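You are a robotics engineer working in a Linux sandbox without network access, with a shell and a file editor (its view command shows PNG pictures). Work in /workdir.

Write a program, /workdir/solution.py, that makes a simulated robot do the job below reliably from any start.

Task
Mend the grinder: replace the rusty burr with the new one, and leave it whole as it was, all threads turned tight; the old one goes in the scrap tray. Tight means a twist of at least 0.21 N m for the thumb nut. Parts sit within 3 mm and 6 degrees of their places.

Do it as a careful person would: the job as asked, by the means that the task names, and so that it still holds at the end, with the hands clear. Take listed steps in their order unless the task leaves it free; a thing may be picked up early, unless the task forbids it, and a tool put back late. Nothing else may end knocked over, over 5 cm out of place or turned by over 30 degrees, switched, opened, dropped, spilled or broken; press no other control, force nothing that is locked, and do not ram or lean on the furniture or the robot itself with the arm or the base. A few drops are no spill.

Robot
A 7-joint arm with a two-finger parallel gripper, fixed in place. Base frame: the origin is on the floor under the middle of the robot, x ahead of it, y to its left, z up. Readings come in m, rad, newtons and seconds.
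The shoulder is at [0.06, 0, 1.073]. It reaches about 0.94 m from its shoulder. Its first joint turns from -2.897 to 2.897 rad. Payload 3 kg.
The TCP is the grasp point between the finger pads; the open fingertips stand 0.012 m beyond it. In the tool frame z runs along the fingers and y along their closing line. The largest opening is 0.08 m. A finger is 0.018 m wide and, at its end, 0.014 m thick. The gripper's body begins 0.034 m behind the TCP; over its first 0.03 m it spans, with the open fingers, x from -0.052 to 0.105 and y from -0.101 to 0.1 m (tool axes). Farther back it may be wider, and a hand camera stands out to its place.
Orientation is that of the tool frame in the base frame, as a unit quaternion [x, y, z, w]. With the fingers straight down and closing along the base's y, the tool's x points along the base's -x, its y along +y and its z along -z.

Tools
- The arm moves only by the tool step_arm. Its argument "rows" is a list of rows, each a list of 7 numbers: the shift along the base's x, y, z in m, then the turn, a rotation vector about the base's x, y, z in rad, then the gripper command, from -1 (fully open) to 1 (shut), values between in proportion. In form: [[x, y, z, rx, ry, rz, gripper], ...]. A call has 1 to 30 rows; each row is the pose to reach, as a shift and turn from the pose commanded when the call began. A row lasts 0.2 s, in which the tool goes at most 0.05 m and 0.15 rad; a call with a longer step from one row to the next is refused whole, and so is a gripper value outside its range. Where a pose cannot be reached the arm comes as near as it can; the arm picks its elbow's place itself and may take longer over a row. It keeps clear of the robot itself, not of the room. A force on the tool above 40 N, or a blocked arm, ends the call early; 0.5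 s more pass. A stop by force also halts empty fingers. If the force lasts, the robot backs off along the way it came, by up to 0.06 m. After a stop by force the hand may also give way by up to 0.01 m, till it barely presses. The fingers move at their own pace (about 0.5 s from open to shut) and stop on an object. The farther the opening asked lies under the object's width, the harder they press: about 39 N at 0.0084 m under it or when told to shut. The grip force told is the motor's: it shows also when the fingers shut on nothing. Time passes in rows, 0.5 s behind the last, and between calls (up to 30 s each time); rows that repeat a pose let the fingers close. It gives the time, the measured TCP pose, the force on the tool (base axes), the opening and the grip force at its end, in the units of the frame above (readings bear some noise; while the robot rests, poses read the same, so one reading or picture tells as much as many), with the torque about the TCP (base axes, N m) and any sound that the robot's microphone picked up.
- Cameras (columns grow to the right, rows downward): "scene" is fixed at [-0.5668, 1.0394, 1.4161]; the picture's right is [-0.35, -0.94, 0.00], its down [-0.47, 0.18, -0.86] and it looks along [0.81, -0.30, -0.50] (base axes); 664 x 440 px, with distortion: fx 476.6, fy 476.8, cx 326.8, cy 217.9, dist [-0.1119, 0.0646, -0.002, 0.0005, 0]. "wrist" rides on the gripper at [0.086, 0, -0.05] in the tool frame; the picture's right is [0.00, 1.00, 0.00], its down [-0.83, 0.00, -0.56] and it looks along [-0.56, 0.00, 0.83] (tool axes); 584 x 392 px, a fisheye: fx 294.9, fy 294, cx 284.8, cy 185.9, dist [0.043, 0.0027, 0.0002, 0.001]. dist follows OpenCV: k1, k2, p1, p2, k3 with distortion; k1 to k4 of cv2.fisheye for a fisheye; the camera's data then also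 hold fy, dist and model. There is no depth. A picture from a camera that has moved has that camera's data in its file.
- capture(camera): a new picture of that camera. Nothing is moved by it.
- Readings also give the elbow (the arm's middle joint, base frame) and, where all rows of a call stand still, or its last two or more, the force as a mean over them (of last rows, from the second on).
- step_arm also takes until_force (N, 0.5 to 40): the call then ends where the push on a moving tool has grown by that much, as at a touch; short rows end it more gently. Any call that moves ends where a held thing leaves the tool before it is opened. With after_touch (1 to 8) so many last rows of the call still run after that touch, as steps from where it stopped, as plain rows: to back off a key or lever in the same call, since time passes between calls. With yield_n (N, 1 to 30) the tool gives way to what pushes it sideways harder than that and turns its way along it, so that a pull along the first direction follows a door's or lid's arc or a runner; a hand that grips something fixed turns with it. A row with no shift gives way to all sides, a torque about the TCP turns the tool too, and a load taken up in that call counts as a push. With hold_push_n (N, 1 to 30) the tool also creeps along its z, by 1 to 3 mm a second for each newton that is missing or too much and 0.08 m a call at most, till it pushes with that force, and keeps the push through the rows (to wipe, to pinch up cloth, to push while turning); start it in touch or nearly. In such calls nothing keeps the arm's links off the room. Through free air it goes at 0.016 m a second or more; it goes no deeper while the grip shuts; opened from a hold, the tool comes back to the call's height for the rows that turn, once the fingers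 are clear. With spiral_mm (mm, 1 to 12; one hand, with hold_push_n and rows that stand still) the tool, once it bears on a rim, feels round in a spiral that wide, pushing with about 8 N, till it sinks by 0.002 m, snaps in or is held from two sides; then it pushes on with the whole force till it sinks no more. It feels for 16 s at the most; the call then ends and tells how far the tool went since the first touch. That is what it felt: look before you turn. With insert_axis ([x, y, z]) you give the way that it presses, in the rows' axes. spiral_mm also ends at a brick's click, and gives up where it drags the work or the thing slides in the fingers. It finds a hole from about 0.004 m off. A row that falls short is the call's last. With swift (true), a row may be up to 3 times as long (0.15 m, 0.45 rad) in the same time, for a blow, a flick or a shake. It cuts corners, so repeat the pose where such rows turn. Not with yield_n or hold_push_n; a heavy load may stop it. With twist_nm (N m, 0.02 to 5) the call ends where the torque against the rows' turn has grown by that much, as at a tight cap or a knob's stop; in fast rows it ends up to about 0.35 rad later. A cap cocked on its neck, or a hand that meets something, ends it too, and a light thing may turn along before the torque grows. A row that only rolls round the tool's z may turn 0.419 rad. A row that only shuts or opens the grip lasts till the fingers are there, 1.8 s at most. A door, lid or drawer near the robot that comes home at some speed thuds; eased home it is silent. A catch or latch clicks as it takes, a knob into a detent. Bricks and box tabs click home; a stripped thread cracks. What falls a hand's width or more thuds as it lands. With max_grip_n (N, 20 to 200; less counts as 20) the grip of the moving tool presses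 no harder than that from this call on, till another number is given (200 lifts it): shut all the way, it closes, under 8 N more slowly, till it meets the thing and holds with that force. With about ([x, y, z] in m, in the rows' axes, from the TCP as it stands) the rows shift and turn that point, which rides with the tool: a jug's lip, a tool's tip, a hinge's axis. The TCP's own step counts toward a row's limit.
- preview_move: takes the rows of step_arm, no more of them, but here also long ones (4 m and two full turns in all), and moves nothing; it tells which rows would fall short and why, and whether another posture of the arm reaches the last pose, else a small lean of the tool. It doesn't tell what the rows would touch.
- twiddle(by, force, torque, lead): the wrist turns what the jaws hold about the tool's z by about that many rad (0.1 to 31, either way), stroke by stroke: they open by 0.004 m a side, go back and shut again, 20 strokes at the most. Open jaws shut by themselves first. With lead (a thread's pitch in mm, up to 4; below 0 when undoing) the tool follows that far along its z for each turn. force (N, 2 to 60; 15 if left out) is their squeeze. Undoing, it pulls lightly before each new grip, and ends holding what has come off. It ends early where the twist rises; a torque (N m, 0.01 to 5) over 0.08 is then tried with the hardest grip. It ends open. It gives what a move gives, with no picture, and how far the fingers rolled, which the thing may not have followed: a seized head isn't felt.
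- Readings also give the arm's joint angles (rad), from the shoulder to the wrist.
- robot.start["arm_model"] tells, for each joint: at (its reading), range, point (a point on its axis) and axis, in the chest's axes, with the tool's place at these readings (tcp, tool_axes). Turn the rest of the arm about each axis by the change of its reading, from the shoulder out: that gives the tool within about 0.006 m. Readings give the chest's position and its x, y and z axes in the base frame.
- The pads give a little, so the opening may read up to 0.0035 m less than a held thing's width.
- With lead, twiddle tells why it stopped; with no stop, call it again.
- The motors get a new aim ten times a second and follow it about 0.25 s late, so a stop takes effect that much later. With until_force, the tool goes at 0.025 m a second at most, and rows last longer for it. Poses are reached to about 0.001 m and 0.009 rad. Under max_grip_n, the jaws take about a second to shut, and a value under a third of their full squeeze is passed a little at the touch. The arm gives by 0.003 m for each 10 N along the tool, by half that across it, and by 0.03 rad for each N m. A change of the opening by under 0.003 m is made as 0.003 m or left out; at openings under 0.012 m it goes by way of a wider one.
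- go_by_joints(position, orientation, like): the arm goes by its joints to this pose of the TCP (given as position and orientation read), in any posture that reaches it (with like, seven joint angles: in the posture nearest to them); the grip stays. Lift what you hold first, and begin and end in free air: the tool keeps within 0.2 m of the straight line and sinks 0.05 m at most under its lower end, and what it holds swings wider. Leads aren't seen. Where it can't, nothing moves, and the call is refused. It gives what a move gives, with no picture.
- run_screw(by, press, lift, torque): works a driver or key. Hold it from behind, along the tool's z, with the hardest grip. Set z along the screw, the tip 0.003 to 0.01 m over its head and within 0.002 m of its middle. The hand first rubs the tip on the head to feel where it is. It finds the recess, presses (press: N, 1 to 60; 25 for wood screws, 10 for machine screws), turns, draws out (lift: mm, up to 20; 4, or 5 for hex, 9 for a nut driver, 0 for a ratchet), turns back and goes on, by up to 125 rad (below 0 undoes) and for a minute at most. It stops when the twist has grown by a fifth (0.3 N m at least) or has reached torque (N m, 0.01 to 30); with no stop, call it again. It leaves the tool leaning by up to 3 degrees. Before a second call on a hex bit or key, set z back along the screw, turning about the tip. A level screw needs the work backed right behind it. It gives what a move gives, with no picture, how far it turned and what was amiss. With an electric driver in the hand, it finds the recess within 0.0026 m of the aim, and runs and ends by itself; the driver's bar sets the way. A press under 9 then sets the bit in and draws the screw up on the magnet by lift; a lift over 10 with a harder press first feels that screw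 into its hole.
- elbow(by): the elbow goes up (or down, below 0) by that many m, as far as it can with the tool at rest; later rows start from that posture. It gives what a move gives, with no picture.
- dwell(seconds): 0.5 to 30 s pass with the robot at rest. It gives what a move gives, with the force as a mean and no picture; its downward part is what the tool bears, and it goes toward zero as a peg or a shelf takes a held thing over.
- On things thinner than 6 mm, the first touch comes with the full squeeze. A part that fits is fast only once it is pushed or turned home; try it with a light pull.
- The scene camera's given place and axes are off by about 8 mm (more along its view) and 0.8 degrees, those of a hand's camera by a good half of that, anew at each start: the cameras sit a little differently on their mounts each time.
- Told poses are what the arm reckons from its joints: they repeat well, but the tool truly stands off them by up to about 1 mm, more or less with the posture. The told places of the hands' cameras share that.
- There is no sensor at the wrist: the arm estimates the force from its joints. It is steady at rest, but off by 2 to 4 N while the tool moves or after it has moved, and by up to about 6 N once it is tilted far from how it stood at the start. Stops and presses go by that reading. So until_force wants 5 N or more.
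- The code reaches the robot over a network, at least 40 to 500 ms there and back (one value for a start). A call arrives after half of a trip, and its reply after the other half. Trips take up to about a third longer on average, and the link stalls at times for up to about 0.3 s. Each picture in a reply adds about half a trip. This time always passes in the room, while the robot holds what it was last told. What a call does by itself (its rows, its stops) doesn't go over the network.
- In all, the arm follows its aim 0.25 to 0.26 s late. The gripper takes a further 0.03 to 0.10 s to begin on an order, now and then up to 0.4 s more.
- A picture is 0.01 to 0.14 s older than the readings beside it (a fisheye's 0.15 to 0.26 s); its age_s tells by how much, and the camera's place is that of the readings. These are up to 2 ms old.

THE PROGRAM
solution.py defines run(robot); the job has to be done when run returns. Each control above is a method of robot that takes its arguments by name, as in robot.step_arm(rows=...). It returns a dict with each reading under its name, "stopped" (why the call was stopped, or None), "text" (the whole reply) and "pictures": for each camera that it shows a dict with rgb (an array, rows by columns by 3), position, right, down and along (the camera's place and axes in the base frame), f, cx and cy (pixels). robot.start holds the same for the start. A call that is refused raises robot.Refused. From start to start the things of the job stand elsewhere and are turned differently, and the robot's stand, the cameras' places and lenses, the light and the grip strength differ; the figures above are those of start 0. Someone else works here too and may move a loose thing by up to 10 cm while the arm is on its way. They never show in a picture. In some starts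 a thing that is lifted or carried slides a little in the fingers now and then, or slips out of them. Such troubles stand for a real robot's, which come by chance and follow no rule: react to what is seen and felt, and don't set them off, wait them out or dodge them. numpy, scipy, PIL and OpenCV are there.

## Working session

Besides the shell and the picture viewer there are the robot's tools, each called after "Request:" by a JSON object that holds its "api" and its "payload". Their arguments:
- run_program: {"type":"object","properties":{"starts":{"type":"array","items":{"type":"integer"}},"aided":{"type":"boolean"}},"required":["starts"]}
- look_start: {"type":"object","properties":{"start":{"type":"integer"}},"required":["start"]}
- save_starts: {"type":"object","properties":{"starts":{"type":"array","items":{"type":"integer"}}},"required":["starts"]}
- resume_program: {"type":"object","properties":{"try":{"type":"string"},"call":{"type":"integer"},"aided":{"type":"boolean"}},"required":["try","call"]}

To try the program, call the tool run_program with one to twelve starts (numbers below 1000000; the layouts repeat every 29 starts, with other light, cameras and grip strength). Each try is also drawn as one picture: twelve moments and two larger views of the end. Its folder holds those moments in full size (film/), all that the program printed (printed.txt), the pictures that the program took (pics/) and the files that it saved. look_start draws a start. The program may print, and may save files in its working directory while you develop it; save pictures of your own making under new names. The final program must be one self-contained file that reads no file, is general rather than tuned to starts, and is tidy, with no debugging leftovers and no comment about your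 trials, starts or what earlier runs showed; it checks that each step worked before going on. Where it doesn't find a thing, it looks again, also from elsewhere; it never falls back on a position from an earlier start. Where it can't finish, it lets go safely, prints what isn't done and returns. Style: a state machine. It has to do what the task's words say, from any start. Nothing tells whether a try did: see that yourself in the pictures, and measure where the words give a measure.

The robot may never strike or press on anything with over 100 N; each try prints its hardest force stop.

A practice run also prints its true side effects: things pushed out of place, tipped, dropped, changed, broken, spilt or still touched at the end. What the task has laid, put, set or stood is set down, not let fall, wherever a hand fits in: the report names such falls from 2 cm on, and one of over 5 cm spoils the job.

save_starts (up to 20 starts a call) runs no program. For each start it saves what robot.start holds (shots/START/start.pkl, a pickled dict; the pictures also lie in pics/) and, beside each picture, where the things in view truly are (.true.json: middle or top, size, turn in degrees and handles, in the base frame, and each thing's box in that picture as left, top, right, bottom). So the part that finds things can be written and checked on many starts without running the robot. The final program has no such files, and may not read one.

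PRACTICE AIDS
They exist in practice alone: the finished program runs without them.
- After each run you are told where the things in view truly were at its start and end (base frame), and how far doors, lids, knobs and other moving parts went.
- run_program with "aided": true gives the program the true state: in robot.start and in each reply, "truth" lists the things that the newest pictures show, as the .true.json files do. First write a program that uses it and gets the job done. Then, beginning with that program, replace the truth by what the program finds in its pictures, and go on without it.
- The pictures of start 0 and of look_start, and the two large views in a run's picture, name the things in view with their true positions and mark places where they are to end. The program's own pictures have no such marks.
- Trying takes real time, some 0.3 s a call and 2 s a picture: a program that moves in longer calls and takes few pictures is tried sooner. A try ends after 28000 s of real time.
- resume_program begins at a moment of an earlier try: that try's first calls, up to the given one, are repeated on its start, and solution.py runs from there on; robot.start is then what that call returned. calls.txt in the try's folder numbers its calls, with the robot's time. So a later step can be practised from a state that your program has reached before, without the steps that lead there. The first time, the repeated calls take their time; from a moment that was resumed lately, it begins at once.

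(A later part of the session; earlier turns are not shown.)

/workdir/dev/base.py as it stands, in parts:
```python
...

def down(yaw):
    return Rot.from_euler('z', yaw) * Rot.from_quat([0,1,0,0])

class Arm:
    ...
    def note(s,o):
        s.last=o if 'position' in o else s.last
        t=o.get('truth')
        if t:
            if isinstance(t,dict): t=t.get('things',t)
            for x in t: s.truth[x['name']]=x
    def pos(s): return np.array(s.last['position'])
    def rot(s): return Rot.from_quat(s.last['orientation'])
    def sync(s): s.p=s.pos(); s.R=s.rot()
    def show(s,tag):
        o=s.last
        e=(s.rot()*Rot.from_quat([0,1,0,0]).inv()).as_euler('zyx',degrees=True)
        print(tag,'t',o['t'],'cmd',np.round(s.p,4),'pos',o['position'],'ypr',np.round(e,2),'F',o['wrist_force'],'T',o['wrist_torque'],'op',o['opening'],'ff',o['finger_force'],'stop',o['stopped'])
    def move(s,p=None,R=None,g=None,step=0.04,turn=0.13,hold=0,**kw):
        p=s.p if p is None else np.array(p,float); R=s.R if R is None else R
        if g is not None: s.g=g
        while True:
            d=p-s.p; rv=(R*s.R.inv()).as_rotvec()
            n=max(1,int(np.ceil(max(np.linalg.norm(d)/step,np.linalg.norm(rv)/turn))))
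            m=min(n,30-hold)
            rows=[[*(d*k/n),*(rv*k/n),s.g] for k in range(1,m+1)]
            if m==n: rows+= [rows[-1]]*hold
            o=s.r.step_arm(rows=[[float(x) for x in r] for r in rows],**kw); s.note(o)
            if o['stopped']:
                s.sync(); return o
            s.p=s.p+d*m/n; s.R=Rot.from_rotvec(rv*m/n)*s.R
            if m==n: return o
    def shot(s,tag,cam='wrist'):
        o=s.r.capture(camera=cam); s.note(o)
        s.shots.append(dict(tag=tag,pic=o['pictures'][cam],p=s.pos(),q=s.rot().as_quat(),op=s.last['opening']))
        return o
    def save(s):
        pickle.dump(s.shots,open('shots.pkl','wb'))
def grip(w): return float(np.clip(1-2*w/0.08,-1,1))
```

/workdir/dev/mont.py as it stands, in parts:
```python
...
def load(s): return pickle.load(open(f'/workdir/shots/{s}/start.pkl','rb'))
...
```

View /workdir/view/m.jpg

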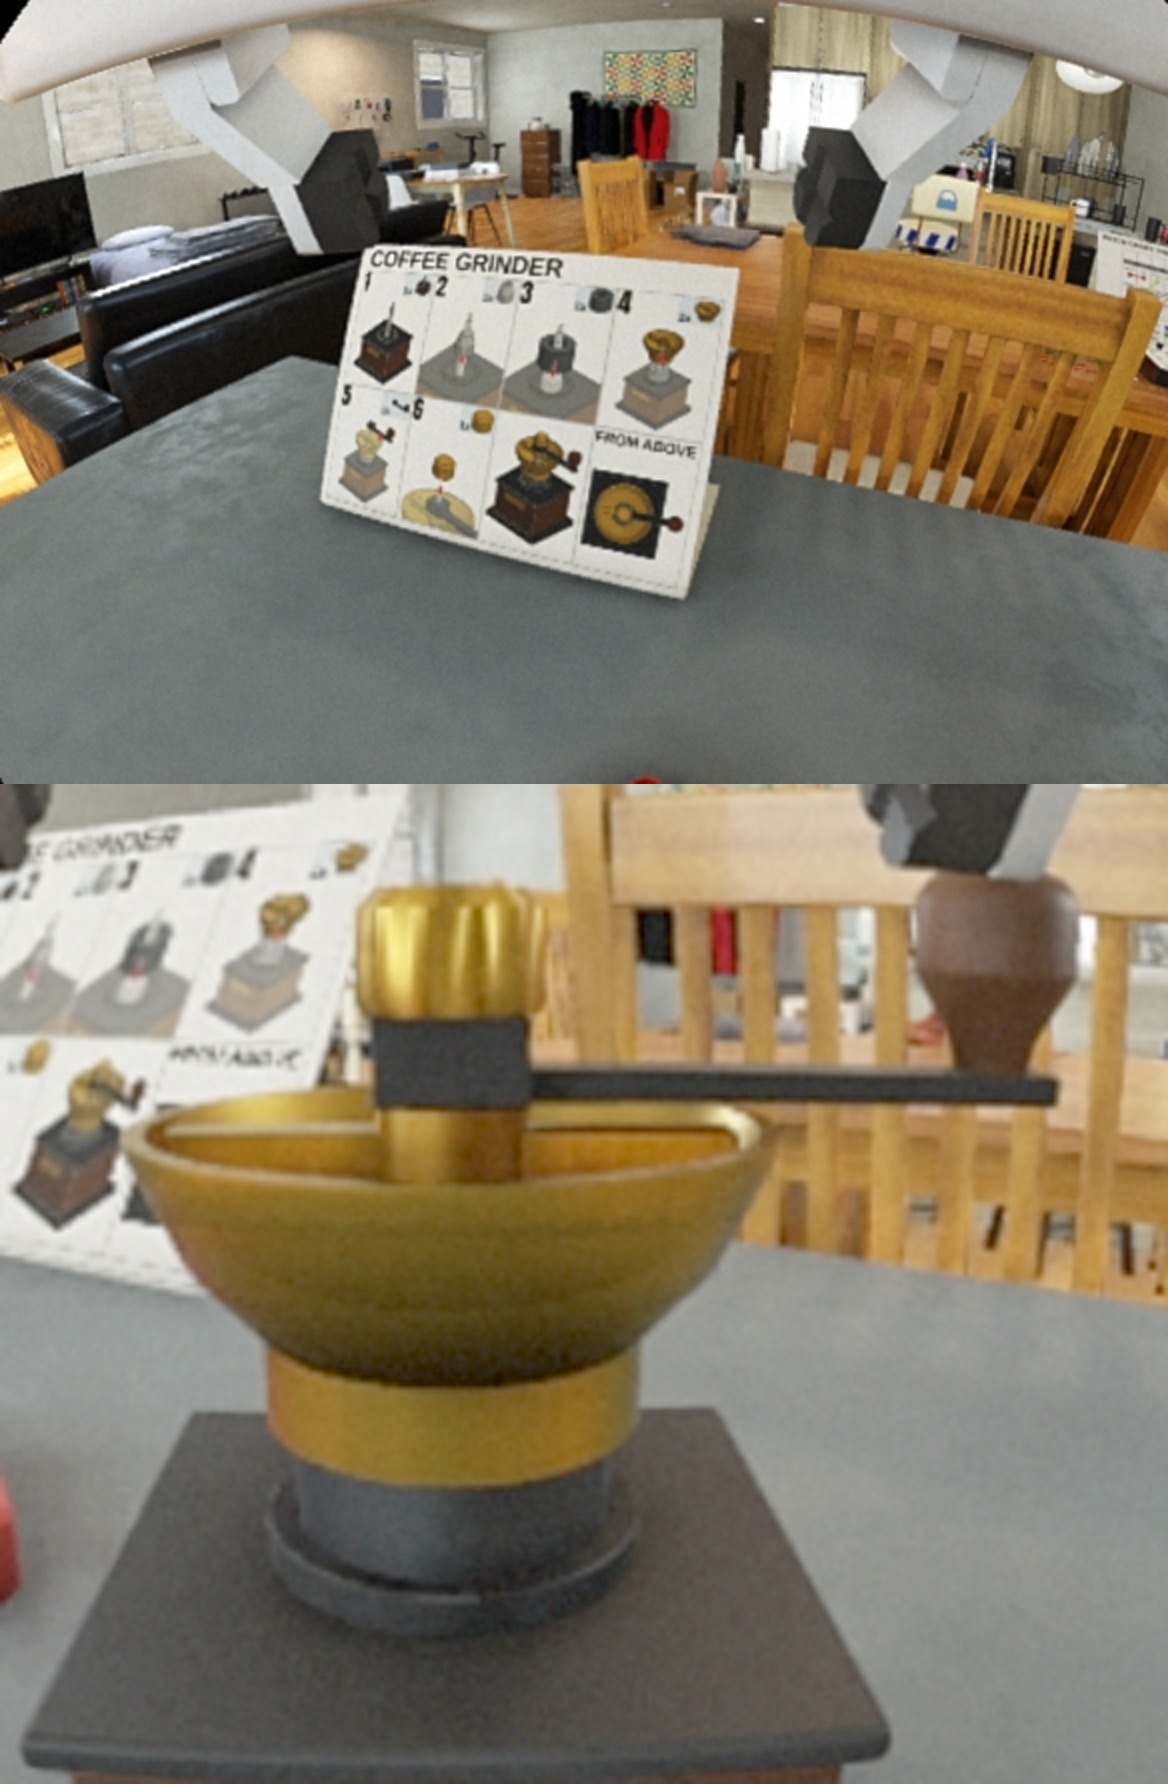

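```bash
cd /workdir; cat > dev/e2.py <<'E'
def run(robot):
    a=Arm(robot)
    G=np.array(a.truth['thumb nut']['centre']); gy=np.radians(a.truth['thumb nut']['yaw'])
    c=robot.start['pictures']['scene']
    print(c['position'],c['along'],c['right'])
    y=np.array(c['along']); z=np.array(c['down']); x=np.cross(y,z)
    R=Rot.from_matrix(np.array([x,y,z]).T)
    p=c['position']+y*0.5+z*0.05-x*0.03
    a.move(p,R,hold=2); a.show('hand'); a.shot('hand','scene')
    R2=R*Rot.from_euler('z',-np.pi/2)
    a.move(p,R2,hold=2); a.show('hand'); a.shot('hand2','scene')
    a.move(g=grip(0.03),hold=2); a.shot('hand3','scene')
    a.move([G[0],G[1],1.0],down(gy+np.pi/2),g=grip(0.045))
    a.move([G[0],G[1],0.93]); a.move([G[0],G[1],0.903],step=0.01,hold=2); a.show('at'); a.shot('atnut')
    for k in range(8):
        o=robot.twiddle(by=-6.28,lead=-1.0,force=25); a.note(o); print(o['text']); a.show('tw'); a.shot('tw'); print(a.truth['thumb nut'],a.truth['hand grinder body'])
        if o['finger_force']>3: break
    a.save()
E
cat dev/base.py dev/e2.py > solution.py
```

```text
(no output)
```

Request:
{"api": "run_program", "payload": {"starts": [17], "aided": true}}

```text
start 17: the program ran to its end; ended at 232 s after 24 calls; force stops 0; side effects: mill nut is still touched; picture: runs/004_start17/film.png
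truly, at the start (base frame, m): hand grinder body middle [0.305, 0.615, 0.81], turned -31.0 degrees; new burr middle [0.521, 0.561, 0.743], turned -139.0 degrees; ring burr middle [0.305, 0.615, 0.82], turned -31.0 degrees; bean hopper middle [0.305, 0.615, 0.852], turned -31.0 degrees; grinder crank middle [0.342, 0.593, 0.895], turned -31.0 degrees; thumb nut middle [0.305, 0.615, 0.898], turned -31.0 degrees; rusty burr middle [0.305, 0.615, 0.819], turned -31.0 degrees; mill scrap top [0.224, 0.783, 0.724], turned -54.0 degrees
truly, at the end (base frame, m): hand grinder body middle [0.305, 0.615, 0.81], turned -31.0 degrees; new burr middle [0.521, 0.561, 0.743], turned -139.0 degrees; ring burr middle [0.305, 0.615, 0.82], turned -31.0 degrees; bean hopper middle [0.305, 0.615, 0.852], turned -31.0 degrees; grinder crank middle [0.343, 0.593, 0.892], turned -31.0 degrees; thumb nut middle [0.305, 0.615, 0.91], turned -177.0 degrees; rusty burr middle [0.305, 0.615, 0.819], turned -31.0 degrees; mill scrap top [0.224, 0.783, 0.724], turned -54.0 degrees; scrap tray middle [0.224, 0.783, 0.734], turned -54.0 degrees; grinder parts board middle [0.583, 0.481, 0.73], turned -60.0 degrees
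9, -0.634, 0.995, -2.595]
elbow: [0.253, 0.1719, 1.2719]
chest position: [0.0001, 0.0, 1.0729]
chest axes: [[1.0, 0.0, 0.0], [0.0, 1.0, 0.0], [0.0, 0.0, 1.0]]
fingers rolled: -6.283
strokes: 3
tw t 180.6 cmd [0.305 0.615 0.903] pos [0.305, 0.6153, 0.9083] ypr [-1.2159e+02 -2.0000e-02 -5.1000e-01] F [0.0, 0.6, 0.1] T [-0.23, 0.06, -0.02] op 0.042 ff 0.0 stop None
{'name': 'thumb nut', 'centre': [0.305, 0.615, 0.903], 'size': [0.028, 0.028, 0.018], 'yaw': -47.0, 'tilt': 0, 'foot_top_z': [0.894, 0.912]} {'name': 'hand grinder body', 'centre': [0.305, 0.615, 0.81], 'size': [0.125, 0.125, 0.18], 'yaw': -31.0, 'tilt': 0, 'foot_top_z': [0.72, 0.9]}
t: 213.8
position: [0.3051, 0.6154, 0.9098]
orientation: [0.873, 0.488, 0.002, 0.005]
wrist_force: [0.2, 0.3, -0.3]
mean force: [0.16, 0.3, -0.33]
wrist_torque: [-0.05, 0.14, -0.02]
opening: 0.042
finger_force: 0.2
joint angles: [0.489, 0.724, 0.838, 1.723, -0.641, 0.993, -2.59]
elbow: [0.2521, 0.172, 1.2729]
chest position: [0.0001, 0.0, 1.0729]
chest axes: [[1.0, 0.0, 0.0], [0.0, 1.0, 0.0], [0.0, 0.0, 1.0]]
fingers rolled: -6.283
strokes: 3
tw t 213.8 cmd [0.305 0.615 0.903] pos [0.3051, 0.6154, 0.9098] ypr [-121.59   -0.48   -0.39] F [0.2, 0.3, -0.3] T [-0.05, 0.14, -0.02] op 0.042 ff 0.2 stop None
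{'name': 'thumb nut', 'centre': [0.305, 0.615, 0.904], 'size': [0.028, 0.028, 0.018], 'yaw': -47.0, 'tilt': 0, 'foot_top_z': [0.895, 0.913]} {'name': 'hand grinder body', 'centre': [0.305, 0.615, 0.81], 'size': [0.125, 0.125, 0.18], 'yaw': -31.0, 'tilt': 0, 'foot_top_z': [0.72, 0.9]}
t: 232.0
position: [0.3051, 0.6147, 0.9154]
orientation: [0.586, 0.81, 0.0, 0.002]
wrist_force: [0.5, -0.8, -2.2]
wrist_torque: [0.11, 0.24, -0.03]
opening: 0.0269
finger_force: 21.8
joint angles: [0.389, 0.798, 0.977, 1.714, -0.757, 1.056, -3.402]
elbow: [0.273, 0.1611, 1.2609]
chest position: [0.0001, 0.0, 1.0729]
chest axes: [[1.0, 0.0, 0.0], [0.0, 1.0, 0.0], [0.0, 0.0, 1.0]]
fingers rolled: -4.014
strokes: 2
stopped: it has come off its thread and is still held
tw t 232.0 cmd [0.305 0.615 0.903] pos [0.3051, 0.6147, 0.9154] ypr [-71.77  -0.19  -0.13] F [0.5, -0.8, -2.2] T [0.11, 0.24, -0.03] op 0.0269 ff 21.8 stop it has come off its thread and is still held
{'name': 'thumb nut', 'centre': [0.305, 0.615, 0.91], 'size': [0.028, 0.028, 0.018], 'yaw': -177.0, 'tilt': 1, 'foot_top_z': [0.901, 0.919]} {'name': 'hand grinder body', 'centre': [0.305, 0.615, 0.81], 'size': [0.125, 0.125, 0.18], 'yaw': -31.0, 'tilt': 0, 'foot_top_z': [0.72, 0.9]}
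```

```bash
cd /workdir; grep -E "^(tw|at|hand|\{|fingers|stopped|joint)" runs/004*/printed.txt | cut -c1-200; python3 -c "
import pickle,cv2,numpy as np
from PIL import Image
from scipy.spatial.transform import Rotation as Rot
S=pickle.load(open('runs/004_start17/shots.pkl','rb'))
ims=[]
for i in range(3):
    s=S[i];c=s['pic'];im=cv2.resize(c['rgb'],None,fx=3,fy=3,interpolation=cv2.INTER_CUBIC)
    R=Rot.from_quat(s['q'])
    def pr(P):
        P=R.apply(P)+s['p']-c['position'];Q=P@np.array([c['right'],c['down'],c['along']]).T
        u=cv2.projectPoints(Q,np.zeros(3),np.zeros(3),np.array([[c['f'],0,c['cx']],[0,c['fy'],c['cy']],[0,0,1]]),c['dist'])[0][:,0]
        return ((u+.5)*3).astype(int)
    for a in np.arange(-0.12,0.121,0.02):
        for z in np.arange(-0.16,0.021,0.02):
            u=pr(np.array([[a,0,z] if i==0 else [0,a,z]]))[0]
            cv2.circle(im,tuple(map(int,u)),4 if abs(a)+abs(z)<1e-6 else 2,(255,0,0),-1)
    ims.append(im[250:950,600:1400])
Image.fromarray(np.hstack(ims)).save('view/m.jpg',quality=92)
"
```

```text
hand t 2.3 cmd [0.3527 0.3505 1.1004] pos [0.3523, 0.3509, 1.1009] ypr [  6.2   -5.44 -40.06] F [-0.6, -0.2, 1.8] T [-0.07, -0.1, 0.08] op 0.0799 ff 0.1 stop None
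hand t 6.4 cmd [0.3527 0.3505 1.1004] pos [0.3523, 0.3507, 1.1004] ypr [ 96.45  -5.5  -40.52] F [0.1, -2.1, 2.1] T [0.09, 0.11, 0.11] op 0.0799 ff 0.1 stop None
at t 14.0 cmd [0.305 0.615 0.903] pos [0.3051, 0.6152, 0.9032] ypr [59.23 -0.06 -0.1 ] F [0.1, 0.1, 1.4] T [-0.05, 0.0, 0.03] op 0.0454 ff 0.0 stop None
joint angles: [0.611, 0.651, 0.67, 1.745, -0.497, 0.916, -2.665]
fingers rolled: -6.283
tw t 46.7 cmd [0.305 0.615 0.903] pos [0.305, 0.6152, 0.9041] ypr [-121.95   -0.14    0.21] F [-0.5, -0.6, -0.9] T [0.05, 0.09, 0.05] op 0.043 ff 0.1 stop None
{'name': 'thumb nut', 'centre': [0.305, 0.615, 0.899], 'size': [0.028, 0.028, 0.018], 'yaw': -47.0, 'tilt': 0, 'foot_top_z': [0.89, 0.908]} {'name': 'hand grinder body', 'centre': [0.305, 0.615, 0.81]
joint angles: [0.541, 0.688, 0.759, 1.74, -0.567, 0.941, -2.621]
fingers rolled: -6.283
tw t 79.6 cmd [0.305 0.615 0.903] pos [0.3048, 0.6151, 0.9052] ypr [-1.222e+02  7.000e-02  3.600e-01] F [-0.3, -0.4, 0.4] T [-0.01, 0.12, -0.08] op 0.042 ff 0.1 stop None
{'name': 'thumb nut', 'centre': [0.305, 0.615, 0.9], 'size': [0.028, 0.028, 0.018], 'yaw': -47.0, 'tilt': 0, 'foot_top_z': [0.891, 0.909]} {'name': 'hand grinder body', 'centre': [0.305, 0.615, 0.81],
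joint angles: [0.506, 0.712, 0.806, 1.731, -0.604, 0.965, -2.606]
fingers rolled: -6.283
tw t 112.5 cmd [0.305 0.615 0.903] pos [0.3048, 0.6151, 0.9061] ypr [-122.      0.21    0.14] F [0.6, 0.4, 0.1] T [-0.08, 0.2, 0.01] op 0.042 ff 0.1 stop None
{'name': 'thumb nut', 'centre': [0.305, 0.615, 0.901], 'size': [0.028, 0.028, 0.018], 'yaw': -47.0, 'tilt': 0, 'foot_top_z': [0.892, 0.91]} {'name': 'hand grinder body', 'centre': [0.305, 0.615, 0.81]
joint angles: [0.494, 0.723, 0.827, 1.724, -0.623, 0.984, -2.597]
fingers rolled: -6.283
tw t 146.6 cmd [0.305 0.615 0.903] pos [0.3049, 0.6152, 0.9069] ypr [-121.95    0.14   -0.21] F [0.2, 0.4, 0.8] T [-0.17, 0.17, 0.01] op 0.042 ff 0.2 stop None
{'name': 'thumb nut', 'centre': [0.305, 0.615, 0.902], 'size': [0.028, 0.028, 0.018], 'yaw': -47.0, 'tilt': 0, 'foot_top_z': [0.893, 0.911]} {'name': 'hand grinder body', 'centre': [0.305, 0.615, 0.81
joint angles: [0.49, 0.728, 0.834, 1.719, -0.634, 0.995, -2.595]
fingers rolled: -6.283
tw t 180.6 cmd [0.305 0.615 0.903] pos [0.305, 0.6153, 0.9083] ypr [-1.2159e+02 -2.0000e-02 -5.1000e-01] F [0.0, 0.6, 0.1] T [-0.23, 0.06, -0.02] op 0.042 ff 0.0 stop None
{'name': 'thumb nut', 'centre': [0.305, 0.615, 0.903], 'size': [0.028, 0.028, 0.018], 'yaw': -47.0, 'tilt': 0, 'foot_top_z': [0.894, 0.912]} {'name': 'hand grinder body', 'centre': [0.305, 0.615, 0.81
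joint angles: [0.489, 0.724, 0.838, 1.723, -0.641, 0.993, -2.59]
fingers rolled: -6.283
tw t 213.8 cmd [0.305 0.615 0.903] pos [0.3051, 0.6154, 0.9098] ypr [-121.59   -0.48   -0.39] F [0.2, 0.3, -0.3] T [-0.05, 0.14, -0.02] op 0.042 ff 0.2 stop None
{'name': 'thumb nut', 'centre': [0.305, 0.615, 0.904], 'size': [0.028, 0.028, 0.018], 'yaw': -47.0, 'tilt': 0, 'foot_top_z': [0.895, 0.913]} {'name': 'hand grinder body', 'centre': [0.305, 0.615, 0.81
joint angles: [0.389, 0.798, 0.977, 1.714, -0.757, 1.056, -3.402]
fingers rolled: -4.014
stopped: it has come off its thread and is still held
tw t 232.0 cmd [0.305 0.615 0.903] pos [0.3051, 0.6147, 0.9154] ypr [-71.77  -0.19  -0.13] F [0.5, -0.8, -2.2] T [0.11, 0.24, -0.03] op 0.0269 ff 21.8 stop it has come off its thread and is still held
{'name': 'thumb nut', 'centre': [0.305, 0.615, 0.91], 'size': [0.028, 0.028, 0.018], 'yaw': -177.0, 'tilt': 1, 'foot_top_z': [0.901, 0.919]} {'name': 'hand grinder body', 'centre': [0.305, 0.615, 0.81
```

View /workdir/view/m.jpg

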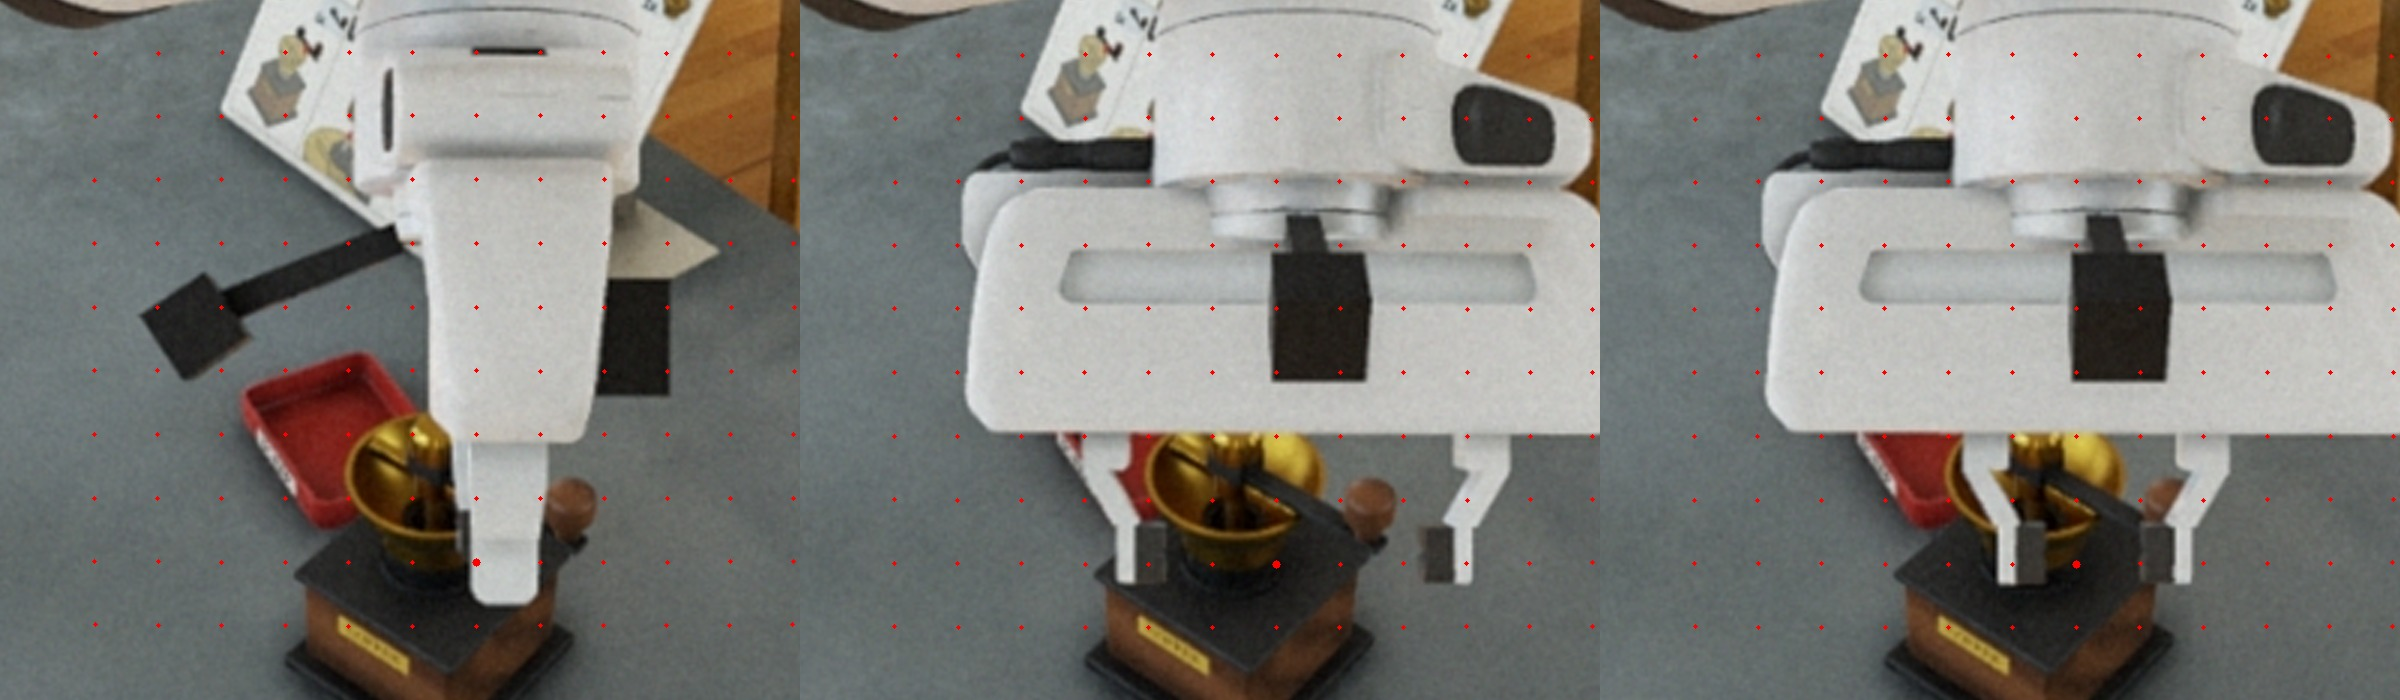

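```bash
cd /workdir; cat runs/004*/calls.txt | tail -3; cat > dev/e3.py <<'E'
def run(robot):
    a=Arm(robot); a.g=1
    G=np.array([0.305,0.615]); gy=np.radians(-31)
    def T(n):
        t=a.truth.get(n); print('   ',n,t and (t['centre'],t['yaw'],t['tilt'],t['foot_top_z']))
    def at(z,xy=G): return [xy[0],xy[1],z]
    def side(tag,z=0.87,d=0.14):
        R=down(gy+1.57)*Rot.from_euler('y',-0.6)
        ax=R.apply([-0.56,0,0.83]); c=np.array([G[0],G[1],z])-ax*d
        p=c-R.apply([0.086,0,-0.05])
        a.move(at(1.0,p),R); a.move(p,R,hold=2); a.shot(tag); a.move(at(1.0,p),R)
    def look(tag):
        a.move(at(0.98),down(gy),g=-1); a.move(at(0.93),hold=2); a.shot(tag)
        a.move(at(0.98)); side(tag+'side',0.89)
    def put(xy,z,R,w,n):
        a.move(at(0.99,xy),R); a.move(at(z+0.015,xy),hold=2); a.show('pre'); a.shot(n+' held'); T(n)
        a.move(at(z-0.005,xy),step=0.002,until_force=6); a.show('touch'); print(a.last['text'])
        a.move(g=grip(w),hold=2); a.show('open'); a.move(at(z+0.06,xy),hold=2); a.shot(n+' put'); T(n); a.move(at(0.99,xy))
    P=[np.array(x) for x in [(0.40,0.45),(0.62,0.55),(0.66,0.44),(0.22,0.5)]]
    a.move(at(0.99)); put(P[0],0.735,down(gy),0.05,'thumb nut')
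    look('crank')
    a.move(at(0.96),down(gy),g=grip(0.045)); a.move(at(0.889),step=0.02,hold=1); a.shot('c'); T('grinder crank')
    a.move(g=1,hold=2); a.show('grip crank'); a.shot('c'); T('grinder crank')
    for z in [0.893,0.897,0.905,0.93]:
        a.move(at(z),step=0.003); a.show('lift')
    a.shot('c'); T('grinder crank'); T('hand grinder body')
    a.move(at(0.99)); put(P[1],0.741,down(gy),0.05,'grinder crank')
    look('hopper')
    a.move(at(0.96),down(gy),g=grip(0.036)); a.move(at(0.876),step=0.02,hold=1); a.show('at hopper')
    a.move(g=1,hold=2); a.show('grip hopper'); a.shot('h'); T('bean hopper')
    for z in [0.88,0.885,0.90,0.93]:
        a.move(at(z),step=0.004); a.show('lift')
    a.move(at(0.99)); a.shot('h'); T('bean hopper'); T('hand grinder body'); T('ring burr')
    put(P[2],0.776,down(gy),0.04,'bean hopper')
    look('ring')
    a.save()
E
cat dev/base.py dev/e3.py > solution.py
```

```text
22 214.1 s capture
23 232.0 s twiddle
24 232.2 s capture
```

Request:
{"api": "resume_program", "payload": {"try": "004_start17", "call": 23, "aided": true}}

```text
start 17: the program ran to its end; ended at 343 s after 71 calls; force stops 2, the hardest at 63 N; side effects: none; picture: runs/005_start17/film.png
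truly, at the start (base frame, m): hand grinder body middle [0.305, 0.615, 0.81], turned -31.0 degrees; new burr middle [0.521, 0.561, 0.743], turned -139.0 degrees; ring burr middle [0.305, 0.615, 0.82], turned -31.0 degrees; bean hopper middle [0.305, 0.615, 0.852], turned -31.0 degrees; grinder crank middle [0.342, 0.593, 0.895], turned -31.0 degrees; thumb nut middle [0.305, 0.615, 0.898], turned -31.0 degrees; rusty burr middle [0.305, 0.615, 0.819], turned -31.0 degrees; mill scrap top [0.224, 0.783, 0.724], turned -54.0 degrees
truly, at the end (base frame, m): hand grinder body middle [0.339, 0.636, 0.81], turned -28.0 degrees; new burr middle [0.521, 0.561, 0.743], turned -139.0 degrees; ring burr middle [0.338, 0.635, 0.82], turned -33.0 degrees; bean hopper middle [0.338, 0.636, 0.852], turned -65.0 degrees; grinder crank middle [0.379, 0.616, 0.895], turned -29.0 degrees; thumb nut middle [0.396, 0.532, 0.729], turned 107.0 degrees; rusty burr middle [0.338, 0.636, 0.819], turned -29.0 degrees; mill scrap top [0.224, 0.783, 0.724], turned -54.0 degrees; scrap tray middle [0.224, 0.783, 0.734], turned -54.0 degrees
  0.14] F [-0.3, 0.7, 1.5] T [-0.14, 0.15, 0.02] op 0.0494 ff 0.0 stop None
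    grinder crank ([0.379, 0.616, 0.895], -29.0, 11, [0.867, 0.924])
at hopper t 307.4 cmd [0.305 0.615 0.876] pos [0.1887, 0.6524, 0.9082] ypr [-123.45   27.74   13.88] F [-0.7, 1.8, -0.6] T [-0.24, 0.15, -0.17] op 0.0362 ff 0.0 stop None
grip hopper t 308.9 cmd [0.305 0.615 0.876] pos [0.1887, 0.6523, 0.9082] ypr [-123.42   27.59   13.82] F [-0.6, 1.8, -0.6] T [-0.24, 0.15, -0.17] op 0.0 ff 31.3 stop None
    bean hopper ([0.338, 0.636, 0.852], -65.0, 0, [0.828, 0.876])
lift t 310.4 cmd [0.305 0.615 0.88 ] pos [0.1886, 0.6524, 0.9118] ypr [-123.42   27.59   13.82] F [-1.5, 1.4, -1.1] T [-0.11, 0.15, -0.16] op 0.0 ff 31.7 stop None
lift t 311.6 cmd [0.305 0.615 0.885] pos [0.1887, 0.6523, 0.9168] ypr [-123.42   27.59   13.82] F [-1.7, 1.8, -0.3] T [-0.24, 0.03, -0.05] op 0.0 ff 31.5 stop None
lift t 313.1 cmd [0.305 0.615 0.9  ] pos [0.1887, 0.6522, 0.9322] ypr [-123.42   27.59   13.82] F [-1.3, 2.4, -0.2] T [-0.24, 0.06, 0.0] op 0.0 ff 31.9 stop None
lift t 315.4 cmd [0.305 0.615 0.93 ] pos [0.189, 0.6526, 0.9619] ypr [-123.42   27.59   13.82] F [-1.7, 1.0, 0.2] T [-0.1, 0.05, -0.12] op 0.0 ff 30.9 stop None
    bean hopper ([0.338, 0.636, 0.852], -65.0, 0, [0.828, 0.876])
    hand grinder body ([0.339, 0.636, 0.81], -28.0, 0, [0.72, 0.9])
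    ring burr ([0.338, 0.635, 0.82], -33.0, 0, [0.804, 0.836])
pre t 321.9 cmd [0.66  0.44  0.791] pos [0.5437, 0.4774, 0.8227] ypr [-123.47   27.56   13.82] F [-1.9, 0.4, 0.0] T [-0.07, 0.04, -0.17] op 0.0 ff 31.4 stop None
    bean hopper ([0.338, 0.636, 0.852], -65.0, 0, [0.828, 0.876])
touch t 325.2 cmd [0.66  0.44  0.771] pos [0.5436, 0.4779, 0.8028] ypr [-123.45   27.74   13.88] F [-1.3, 1.1, 1.2] T [-0.08, 0.11, -0.09] op 0.0 ff 31.4 stop None
t: 325.2
position: [0.5436, 0.4779, 0.8028]
orientation: [0.835, 0.482, -0.154, -0.216]
wrist_force: [-1.3, 1.1, 1.2]
wrist_torque: [-0.08, 0.11, -0.09]
opening: 0.0
finger_force: 31.4
joint angles: [-0.115, 1.464, 1.25, 1.354, -0.834, 1.297, -3.15]
elbow: [0.384, 0.0408, 1.0811]
joints allow a turn about the tool's z of: [5.76, -0.524]
chest position: [0.0001, 0.0, 1.0729]
chest axes: [[1.0, 0.0, 0.0], [0.0, 1.0, 0.0], [0.0, 0.0, 1.0]]
stops so far: 2, the hardest at 63 N
open t 326.7 cmd [0.66  0.44  0.771] pos [0.5438, 0.4778, 0.8028] ypr [-123.47   27.56   13.82] F [-1.3, 1.2, 1.2] T [-0.08, 0.1, -0.1] op 0.0401 ff 0.0 stop None
    bean hopper ([0.338, 0.636, 0.852], -65.0, 0, [0.828, 0.876])
```

```bash
cd /workdir; head -70 runs/005*/printed.txt | cut -c1-220; sed -n 23,80p runs/005*/calls.txt | tr '\n' ';'
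```

```text
pre t 236.9 cmd [0.365  0.5251 0.8575] pos [0.365, 0.5251, 0.8575] ypr [-49.24  -2.31   4.49] F [1.5, -3.6, 4.9] T [0.3, 0.08, -0.11] op 0.0269 ff 44.1 stop stopped in row 6: the force on the tool passed its limit at 63 
    thumb nut ([0.365, 0.526, 0.852], -155.0, 5, [0.842, 0.863])
touch t 238.9 cmd [0.3666 0.5244 0.857 ] pos [0.3666, 0.5244, 0.857] ypr [-49.23  -2.4    4.95] F [2.5, -3.3, 3.4] T [0.23, 0.17, -0.25] op 0.0269 ff 43.7 stop stopped in row 4: the force on the tool changed by as much a
t: 238.9
position: [0.3666, 0.5244, 0.857]
orientation: [0.417, 0.908, 0.048, 0.001]
wrist_force: [2.5, -3.3, 3.4]
wrist_torque: [0.23, 0.17, -0.25]
opening: 0.0269
finger_force: 43.7
joint angles: [-0.159, 1.464, 1.48, 1.965, -1.567, 1.372, -3.613]
elbow: [0.3842, 0.0309, 1.0991]
joints allow a turn about the tool's z of: [5.585, 0.0]
chest position: [0.0002, -0.0001, 1.0729]
chest axes: [[1.0, -0.0001, -0.0001], [0.0001, 1.0, 0.0001], [0.0001, -0.0001, 1.0]]
stops so far: 1, the hardest at 63 N
stopped in row 4: the force on the tool changed by as much as was asked; the commanded pose now lies on the row's line, as far along as the tool got
open t 240.8 cmd [0.3666 0.5244 0.857 ] pos [0.3667, 0.5238, 0.857] ypr [-49.49  -2.35   5.1 ] F [-0.2, -1.5, 0.8] T [0.01, 0.04, -0.07] op 0.0499 ff 0.3 stop None
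    thumb nut ([0.366, 0.525, 0.852], -155.0, 5, [0.841, 0.862])
    grinder crank ([0.484, 0.555, 0.856], -28.0, 52, [0.801, 0.91])
grip crank t 257.9 cmd [0.4016 0.5105 0.7993] pos [0.4024, 0.5111, 0.7987] ypr [-142.66   25.3    18.02] F [-2.0, -0.2, 1.1] T [-0.05, -0.13, -0.2] op 0.0 ff 34.0 stop None
    grinder crank ([0.485, 0.554, 0.855], -28.0, 52, [0.8, 0.91])
lift t 271.2 cmd [0.305 0.615 0.893] pos [0.3044, 0.6138, 0.8913] ypr [-142.73   25.44   17.75] F [-4.6, -4.6, -0.5] T [0.0, 0.07, -0.23] op 0.0 ff 33.9 stop None
lift t 272.4 cmd [0.305 0.615 0.897] pos [0.304, 0.6137, 0.8948] ypr [-142.62   25.55   17.68] F [-5.4, -3.7, -2.8] T [-0.07, 0.25, -0.15] op 0.0 ff 34.2 stop None
lift t 273.7 cmd [0.305 0.615 0.905] pos [0.304, 0.614, 0.9015] ypr [-142.6    25.63   17.53] F [-6.0, -3.0, -4.1] T [-0.2, 0.07, -0.15] op 0.0 ff 34.3 stop None
lift t 276.2 cmd [0.305 0.615 0.93 ] pos [0.3057, 0.6153, 0.9292] ypr [-142.61   25.45   17.71] F [-1.8, 1.3, -0.9] T [-0.1, 0.08, -0.15] op 0.0 ff 33.8 stop None
    grinder crank ([0.379, 0.616, 0.895], -29.0, 11, [0.867, 0.924])
    hand grinder body ([0.339, 0.636, 0.81], -28.0, 0, [0.72, 0.9])
pre t 282.2 cmd [0.62  0.55  0.756] pos [0.4953, 0.5752, 0.8707] ypr [-7.313e+01  1.320e+01 -7.000e-02] F [-0.3, 2.0, -0.1] T [-0.29, 0.12, 0.14] op 0.0 ff 33.6 stop None
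    grinder crank ([0.379, 0.616, 0.895], -29.0, 11, [0.867, 0.924])
touch t 285.7 cmd [0.62  0.55  0.736] pos [0.4957, 0.5736, 0.8509] ypr [-73.57  13.22   0.14] F [-0.3, 0.7, 1.5] T [-0.13, 0.17, 0.02] op 0.0 ff 33.8 stop None
t: 285.7
position: [0.4957, 0.5736, 0.8509]
orientation: [0.595, 0.796, -0.068, -0.093]
wrist_force: [-0.3, 0.7, 1.5]
wrist_torque: [-0.13, 0.17, 0.02]
opening: 0.0
finger_force: 33.8
joint angles: [0.173, 1.738, 1.754, 1.185, -1.569, 1.724, -3.639]
elbow: [0.356, 0.1338, 1.035]
joints allow a turn about the tool's z of: [5.76, 0.0]
chest position: [0.0001, 0.0, 1.0729]
chest axes: [[1.0, 0.0, 0.0], [0.0, 1.0, 0.0], [0.0, 0.0, 1.0]]
stops so far: 2, the hardest at 63 N
open t 287.6 cmd [0.62  0.55  0.736] pos [0.4957, 0.5735, 0.8509] ypr [-73.57  13.22   0.14] F [-0.3, 0.7, 1.5] T [-0.14, 0.15, 0.02] op 0.0494 ff 0.0 stop None
    grinder crank ([0.379, 0.616, 0.895], -29.0, 11, [0.867, 0.924])
at hopper t 307.4 cmd [0.305 0.615 0.876] pos [0.1887, 0.6524, 0.9082] ypr [-123.45   27.74   13.88] F [-0.7, 1.8, -0.6] T [-0.24, 0.15, -0.17] op 0.0362 ff 0.0 stop None
grip hopper t 308.9 cmd [0.305 0.615 0.876] pos [0.1887, 0.6523, 0.9082] ypr [-123.42   27.59   13.82] F [-0.6, 1.8, -0.6] T [-0.24, 0.15, -0.17] op 0.0 ff 31.3 stop None
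    bean hopper ([0.338, 0.636, 0.852], -65.0, 0, [0.828, 0.876])
lift t 310.4 cmd [0.305 0.615 0.88 ] pos [0.1886, 0.6524, 0.9118] ypr [-123.42   27.59   13.82] F [-1.5, 1.4, -1.1] T [-0.11, 0.15, -0.16] op 0.0 ff 31.7 stop None
lift t 311.6 cmd [0.305 0.615 0.885] pos [0.1887, 0.6523, 0.9168] ypr [-123.42   27.59   13.82] F [-1.7, 1.8, -0.3] T [-0.24, 0.03, -0.05] op 0.0 ff 31.5 stop None
lift t 313.1 cmd [0.305 0.615 0.9  ] pos [0.1887, 0.6522, 0.9322] ypr [-123.42   27.59   13.82] F [-1.3, 2.4, -0.2] T [-0.24, 0.06, 0.0] op 0.0 ff 31.9 stop None
lift t 315.4 cmd [0.305 0.615 0.93 ] pos [0.189, 0.6526, 0.9619] ypr [-123.42   27.59   13.82] F [-1.7, 1.0, 0.2] T [-0.1, 0.05, -0.12] op 0.0 ff 30.9 stop None
    bean hopper ([0.338, 0.636, 0.852], -65.0, 0, [0.828, 0.876])
    hand grinder body ([0.339, 0.636, 0.81], -28.0, 0, [0.72, 0.9])
    ring burr ([0.338, 0.635, 0.82], -33.0, 0, [0.804, 0.836])
pre t 321.9 cmd [0.66  0.44  0.791] pos [0.5437, 0.4774, 0.8227] ypr [-123.47   27.56   13.82] F [-1.9, 0.4, 0.0] T [-0.07, 0.04, -0.17] op 0.0 ff 31.4 stop None
    bean hopper ([0.338, 0.636, 0.852], -65.0, 0, [0.828, 0.876])
touch t 325.2 cmd [0.66  0.44  0.771] pos [0.5436, 0.4779, 0.8028] ypr [-123.45   27.74   13.88] F [-1.3, 1.1, 1.2] T [-0.08, 0.11, -0.09] op 0.0 ff 31.4 stop None
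t: 325.2
position: [0.5436, 0.4779, 0.8028]
orientation: [0.835, 0.482, -0.154, -0.216]
wrist_force: [-1.3, 1.1, 1.2]
wrist_torque: [-0.08, 0.11, -0.09]
opening: 0.0
finger_force: 31.4
joint angles: [-0.115, 1.464, 1.25, 1.354, -0.834, 1.297, -3.15]
elbow: [0.384, 0.0408, 1.0811]
joints allow a turn about the tool's z of: [5.76, -0.524]
chest position: [0.0001, 0.0, 1.0729]
23 232.0 s twiddle;24 233.2 s step_arm;25 235.1 s step_arm;26 236.9 s step_arm;27 237.2 s capture;28 238.9 s step_arm;29 240.8 s step_arm;30 242.0 s step_arm;31 242.2 s capture;32 243.4 s step_arm;33 244.4 s step_arm;34 246.0 s step_arm;35 246.2 s capture;36 247.5 s step_arm;37 248.4 s step_arm;38 250.0 s step_arm;39 250.2 s capture;40 251.5 s step_arm;41 254.8 s step_arm;42 256.0 s step_arm;43 256.3 s capture;44 257.9 s step_arm;45 258.2 s capture;46 265.1 s step_arm;47 271.2 s step_arm;48 272.4 s step_arm;49 273.7 s step_arm;50 276.2 s step_arm;51 276.5 s capture;52 277.8 s step_arm;53 280.6 s step_arm;54 282.2 s step_arm;55 282.4 s capture;56 285.7 s step_arm;57 287.6 s step_arm;58 289.1 s step_arm;59 289.4 s capture;60 291.1 s step_arm;61 293.7 s step_arm;62 295.2 s step_arm;63 295.5 s capture;64 296.7 s step_arm;65 299.0 s step_arm;66 300.5 s step_arm;67 300.8 s capture;68 302.0 s step_arm;69 305.4 s step_arm;70 307.4 s step_arm;71 308.9 s step_arm;72 309.1 s capture;73 310.4 s step_arm;74 311.6 s step_arm;75 313.1 s step_arm;76 315.4 s step_arm;77 316.6 s step_arm;78 316.8 s capture;79 319.7 s step_arm;80 321.9 s step_arm;
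```

View /workdir/runs/005_start17/film.png

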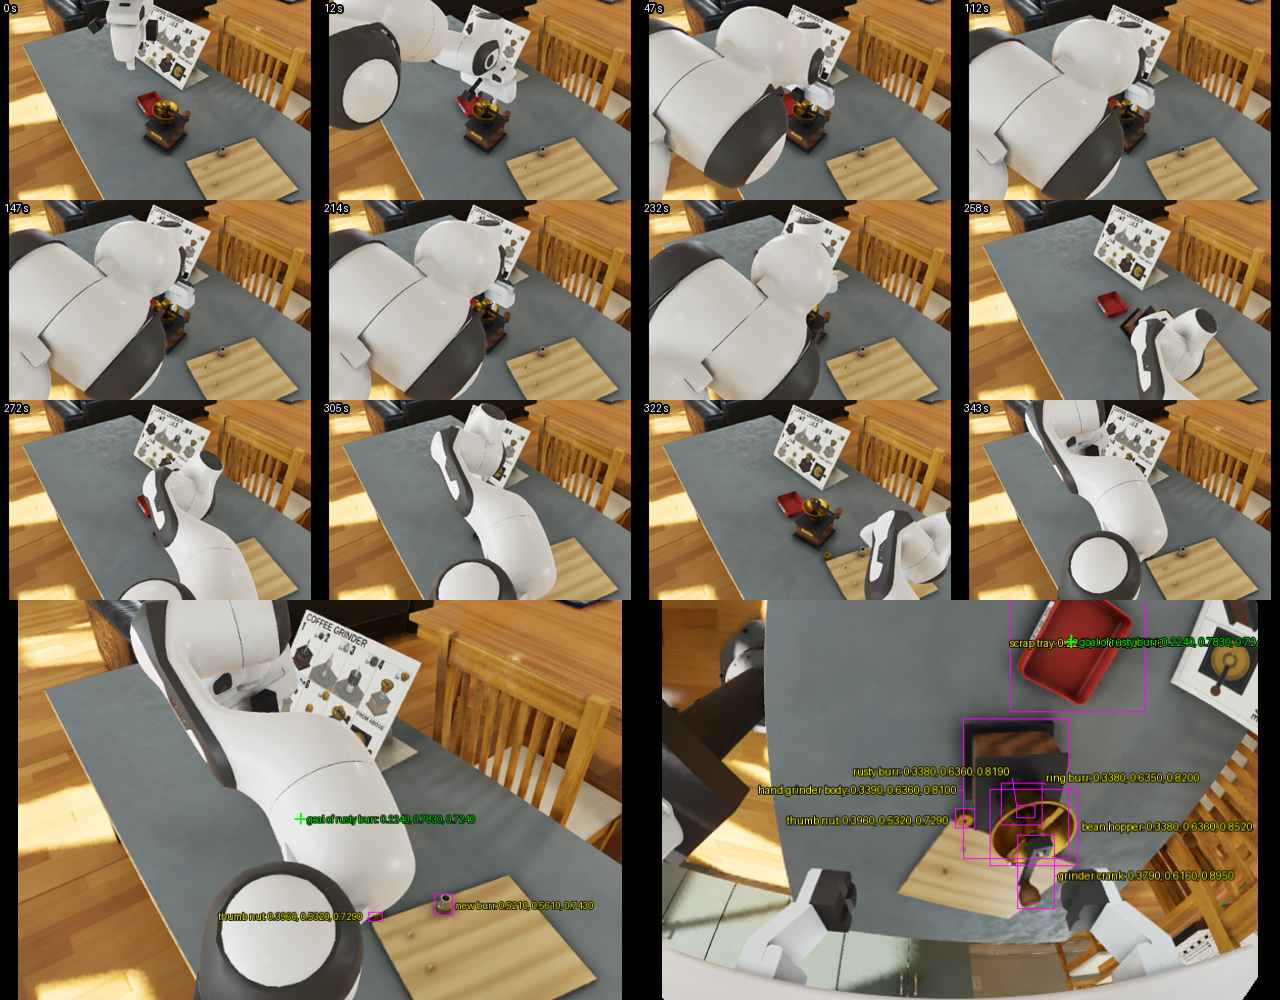

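```bash
cd /workdir; python3 - <<'E'
s=open('dev/base.py').read()
i=s.index('    def move('); j=s.index('    def shot(')
s=s[:i]+'''    def move(s,p=None,R=None,g=None,step=0.04,turn=0.13,hold=0,**kw):
        p=s.p if p is None else np.array(p,float); R=s.R if R is None else R
        if g is not None: s.g=g
        a=split(s.R,s.p); b=split(R,p); p0=s.p
        n=max(1,int(np.ceil(max(np.linalg.norm(p-p0)/step,np.linalg.norm(b-a)/turn))))
        way=[(p0+(p-p0)*k/n,join(a+(b-a)*k/n)) for k in range(1,n+1)]+[(p,R)]*hold
        for i in range(0,len(way),22):
            part=way[i:i+22]
            rows=[[*(q-s.p),*(r*s.R.inv()).as_rotvec(),s.g] for q,r in part]
            o=s.r.step_arm(rows=[[float(x) for x in r] for r in rows],**kw); s.note(o)
            if o['stopped']:
                s.sync()
                if not kw: s.show('STOP'); raise RuntimeError(o['text'])
                return o
            s.p,s.R=part[-1]
            if np.linalg.norm(s.pos()-s.p)>0.004 or (s.rot()*s.R.inv()).magnitude()>0.03:
                if not kw: s.show('OFF'); raise RuntimeError(o['text'])
                s.sync()
        return o
'''+s[j:]
s=s.replace('''def down(yaw):
    return Rot.from_euler('z', yaw) * Rot.from_quat([0,1,0,0])
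''','''DOWN=Rot.from_quat([0,1,0,0])
def down(yaw,tilt=0):
    return Rot.from_euler('z', yaw) * DOWN * Rot.from_euler('y',tilt)
def wrap(a): return (a+np.pi)%(2*np.pi)-np.pi
def split(R,p):
    q=(R*DOWN.inv()).as_quat(); yaw=2*np.arctan2(q[2],q[3])
    mid=np.arctan2(p[1],p[0]-0.06)+0.785
    yaw=mid+wrap(yaw-mid)
    sw=(R*down(yaw).inv()).as_rotvec()
    return np.array([sw[0],sw[1],yaw])
def join(v): return Rot.from_rotvec([v[0],v[1],0])*down(v[2])
''')
s+='''
def run(robot):
    a=Arm(robot)
    try: main(robot,a)
    finally: a.save()
'''
open('dev/base.py','w').write(s)
e=open('dev/e3.py').read().replace('def run(robot):\n    a=Arm(robot); a.g=1','def main(robot,a):\n    a.g=1')
e=e.replace("a.move(at(0.99)); put(P[0]","a.move(at(0.99)); a.move(R=down(gy)); o=robot.elbow(by=0.2); a.note(o); print(o['text']); put(P[0]")
open('dev/e3.py','w').write(e)
E
cat dev/base.py dev/e3.py > solution.py
```

```text
(no output)
```

Request:
{"api": "resume_program", "payload": {"try": "004_start17", "call": 23, "aided": true}}

```text
start 17: the program crashed; ended at 253 s after 9 calls; force stops 1, the hardest at 40 N; side effects: mill board is still touched; picture: runs/006_start17/film.png
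truly, at the start (base frame, m): hand grinder body middle [0.305, 0.615, 0.81], turned -31.0 degrees; new burr middle [0.521, 0.561, 0.743], turned -139.0 degrees; ring burr middle [0.305, 0.615, 0.82], turned -31.0 degrees; bean hopper middle [0.305, 0.615, 0.852], turned -31.0 degrees; grinder crank middle [0.342, 0.593, 0.895], turned -31.0 degrees; thumb nut middle [0.305, 0.615, 0.898], turned -31.0 degrees; rusty burr middle [0.305, 0.615, 0.819], turned -31.0 degrees; mill scrap top [0.224, 0.783, 0.724], turned -54.0 degrees
truly, at the end (base frame, m): hand grinder body middle [0.305, 0.615, 0.81], turned -31.0 degrees; new burr middle [0.521, 0.561, 0.743], turned -139.0 degrees; bean hopper middle [0.305, 0.615, 0.852], turned -31.0 degrees; grinder crank middle [0.343, 0.593, 0.892], turned -31.0 degrees; thumb nut middle [0.401, 0.45, 0.729], turned -135.0 degrees; grinder parts board middle [0.583, 0.481, 0.73], turned -60.0 degrees
003]
wrist_force: [-0.3, -0.8, -1.0]
wrist_torque: [-0.01, 0.05, 0.05]
opening: 0.0266
finger_force: 43.2
joint angles: [0.852, 0.653, 0.061, 2.115, -0.108, 0.367, 1.536]
elbow: [0.2261, 0.1971, 1.274]
joints allow a turn about the tool's z of: [1.222, -5.76]
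chest position: [0.0001, 0.0, 1.0729]
chest axes: [[1.0, 0.0, 0.0], [0.0, 1.0, 0.0], [0.0, 0.0, 1.0]]
stopped in row 8: the force on the tool changed by as much as was asked; the commanded pose now lies on the row's line, as far along as the tool got
STOP t 252.6 cmd [0.4005 0.4501 0.7405] pos [0.4005, 0.4501, 0.7405] ypr [-30.6   -0.12   0.44] F [-0.8, 0.5, 0.2] T [-0.14, 0.02, -0.04] op 0.0437 ff 0.0 stop stopped in row 1: the force on the tool passed its limit at 40 N (the readings are from after the stop); the commanded pose is now the measured one
Traceback (most recent call last):
  File "solution.py", line 64, in run
    try: main(robot,a)
         ~~~~^^^^^^^^^
  File "solution.py", line 85, in main
    a.move(at(0.99)); a.move(R=down(gy)); o=robot.elbow(by=0.2); a.note(o); print(o['text']); put(P[0],0.735,down(gy),0.05,'thumb nut')
                                                                                              ~~~^^^^^^^^^^^^^^^^^^^^^^^^^^^^^^^^^^^^^^
  File "solution.py", line 83, in put
    a.move(g=grip(w),hold=2); a.show('open'); a.move(at(z+0.06,xy),hold=2); a.shot(n+' put'); T(n); a.move(at(0.99,xy))
    ~~~~~~^^^^^^^^^^^^^^^^^^
  File "solution.py", line 47, in move
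    if not kw: s.show('STOP'); raise RuntimeError(o['text'])
                               ^^^^^^^^^^^^^^^^^^^^^^^^^^^^^
RuntimeError: t: 252.6
position: [0.4005, 0.4501, 0.7405]
orientation: [0.264, 0.965, 0.004, 0.0]
wrist_force: [-0.8, 0.5, 0.2]
mean force: [-1.2, -1.46, 1.48]
wrist_torque: [-0.14, 0.02, -0.04]
opening: 0.0437
finger_force: 0.0
joint angles: [0.845, 0.654, 0.066, 2.112, -0.103, 0.372, 1.529]
elbow: [0.2271, 0.1961, 1.273]
joints allow a turn about the tool's z of: [1.222, -5.76]
chest position: [-0.0, -0.0001, 1.0729]
chest axes: [[1.0, 0.0, 0.0001], [0.0, 1.0, 0.0001], [-0.0001, -0.0001, 1.0]]
stops so far: 1, the hardest at 40 N
stopped in row 1: the force on the tool passed its limit at 40 N (the readings are from after the stop); the commanded pose is now the measured one
```

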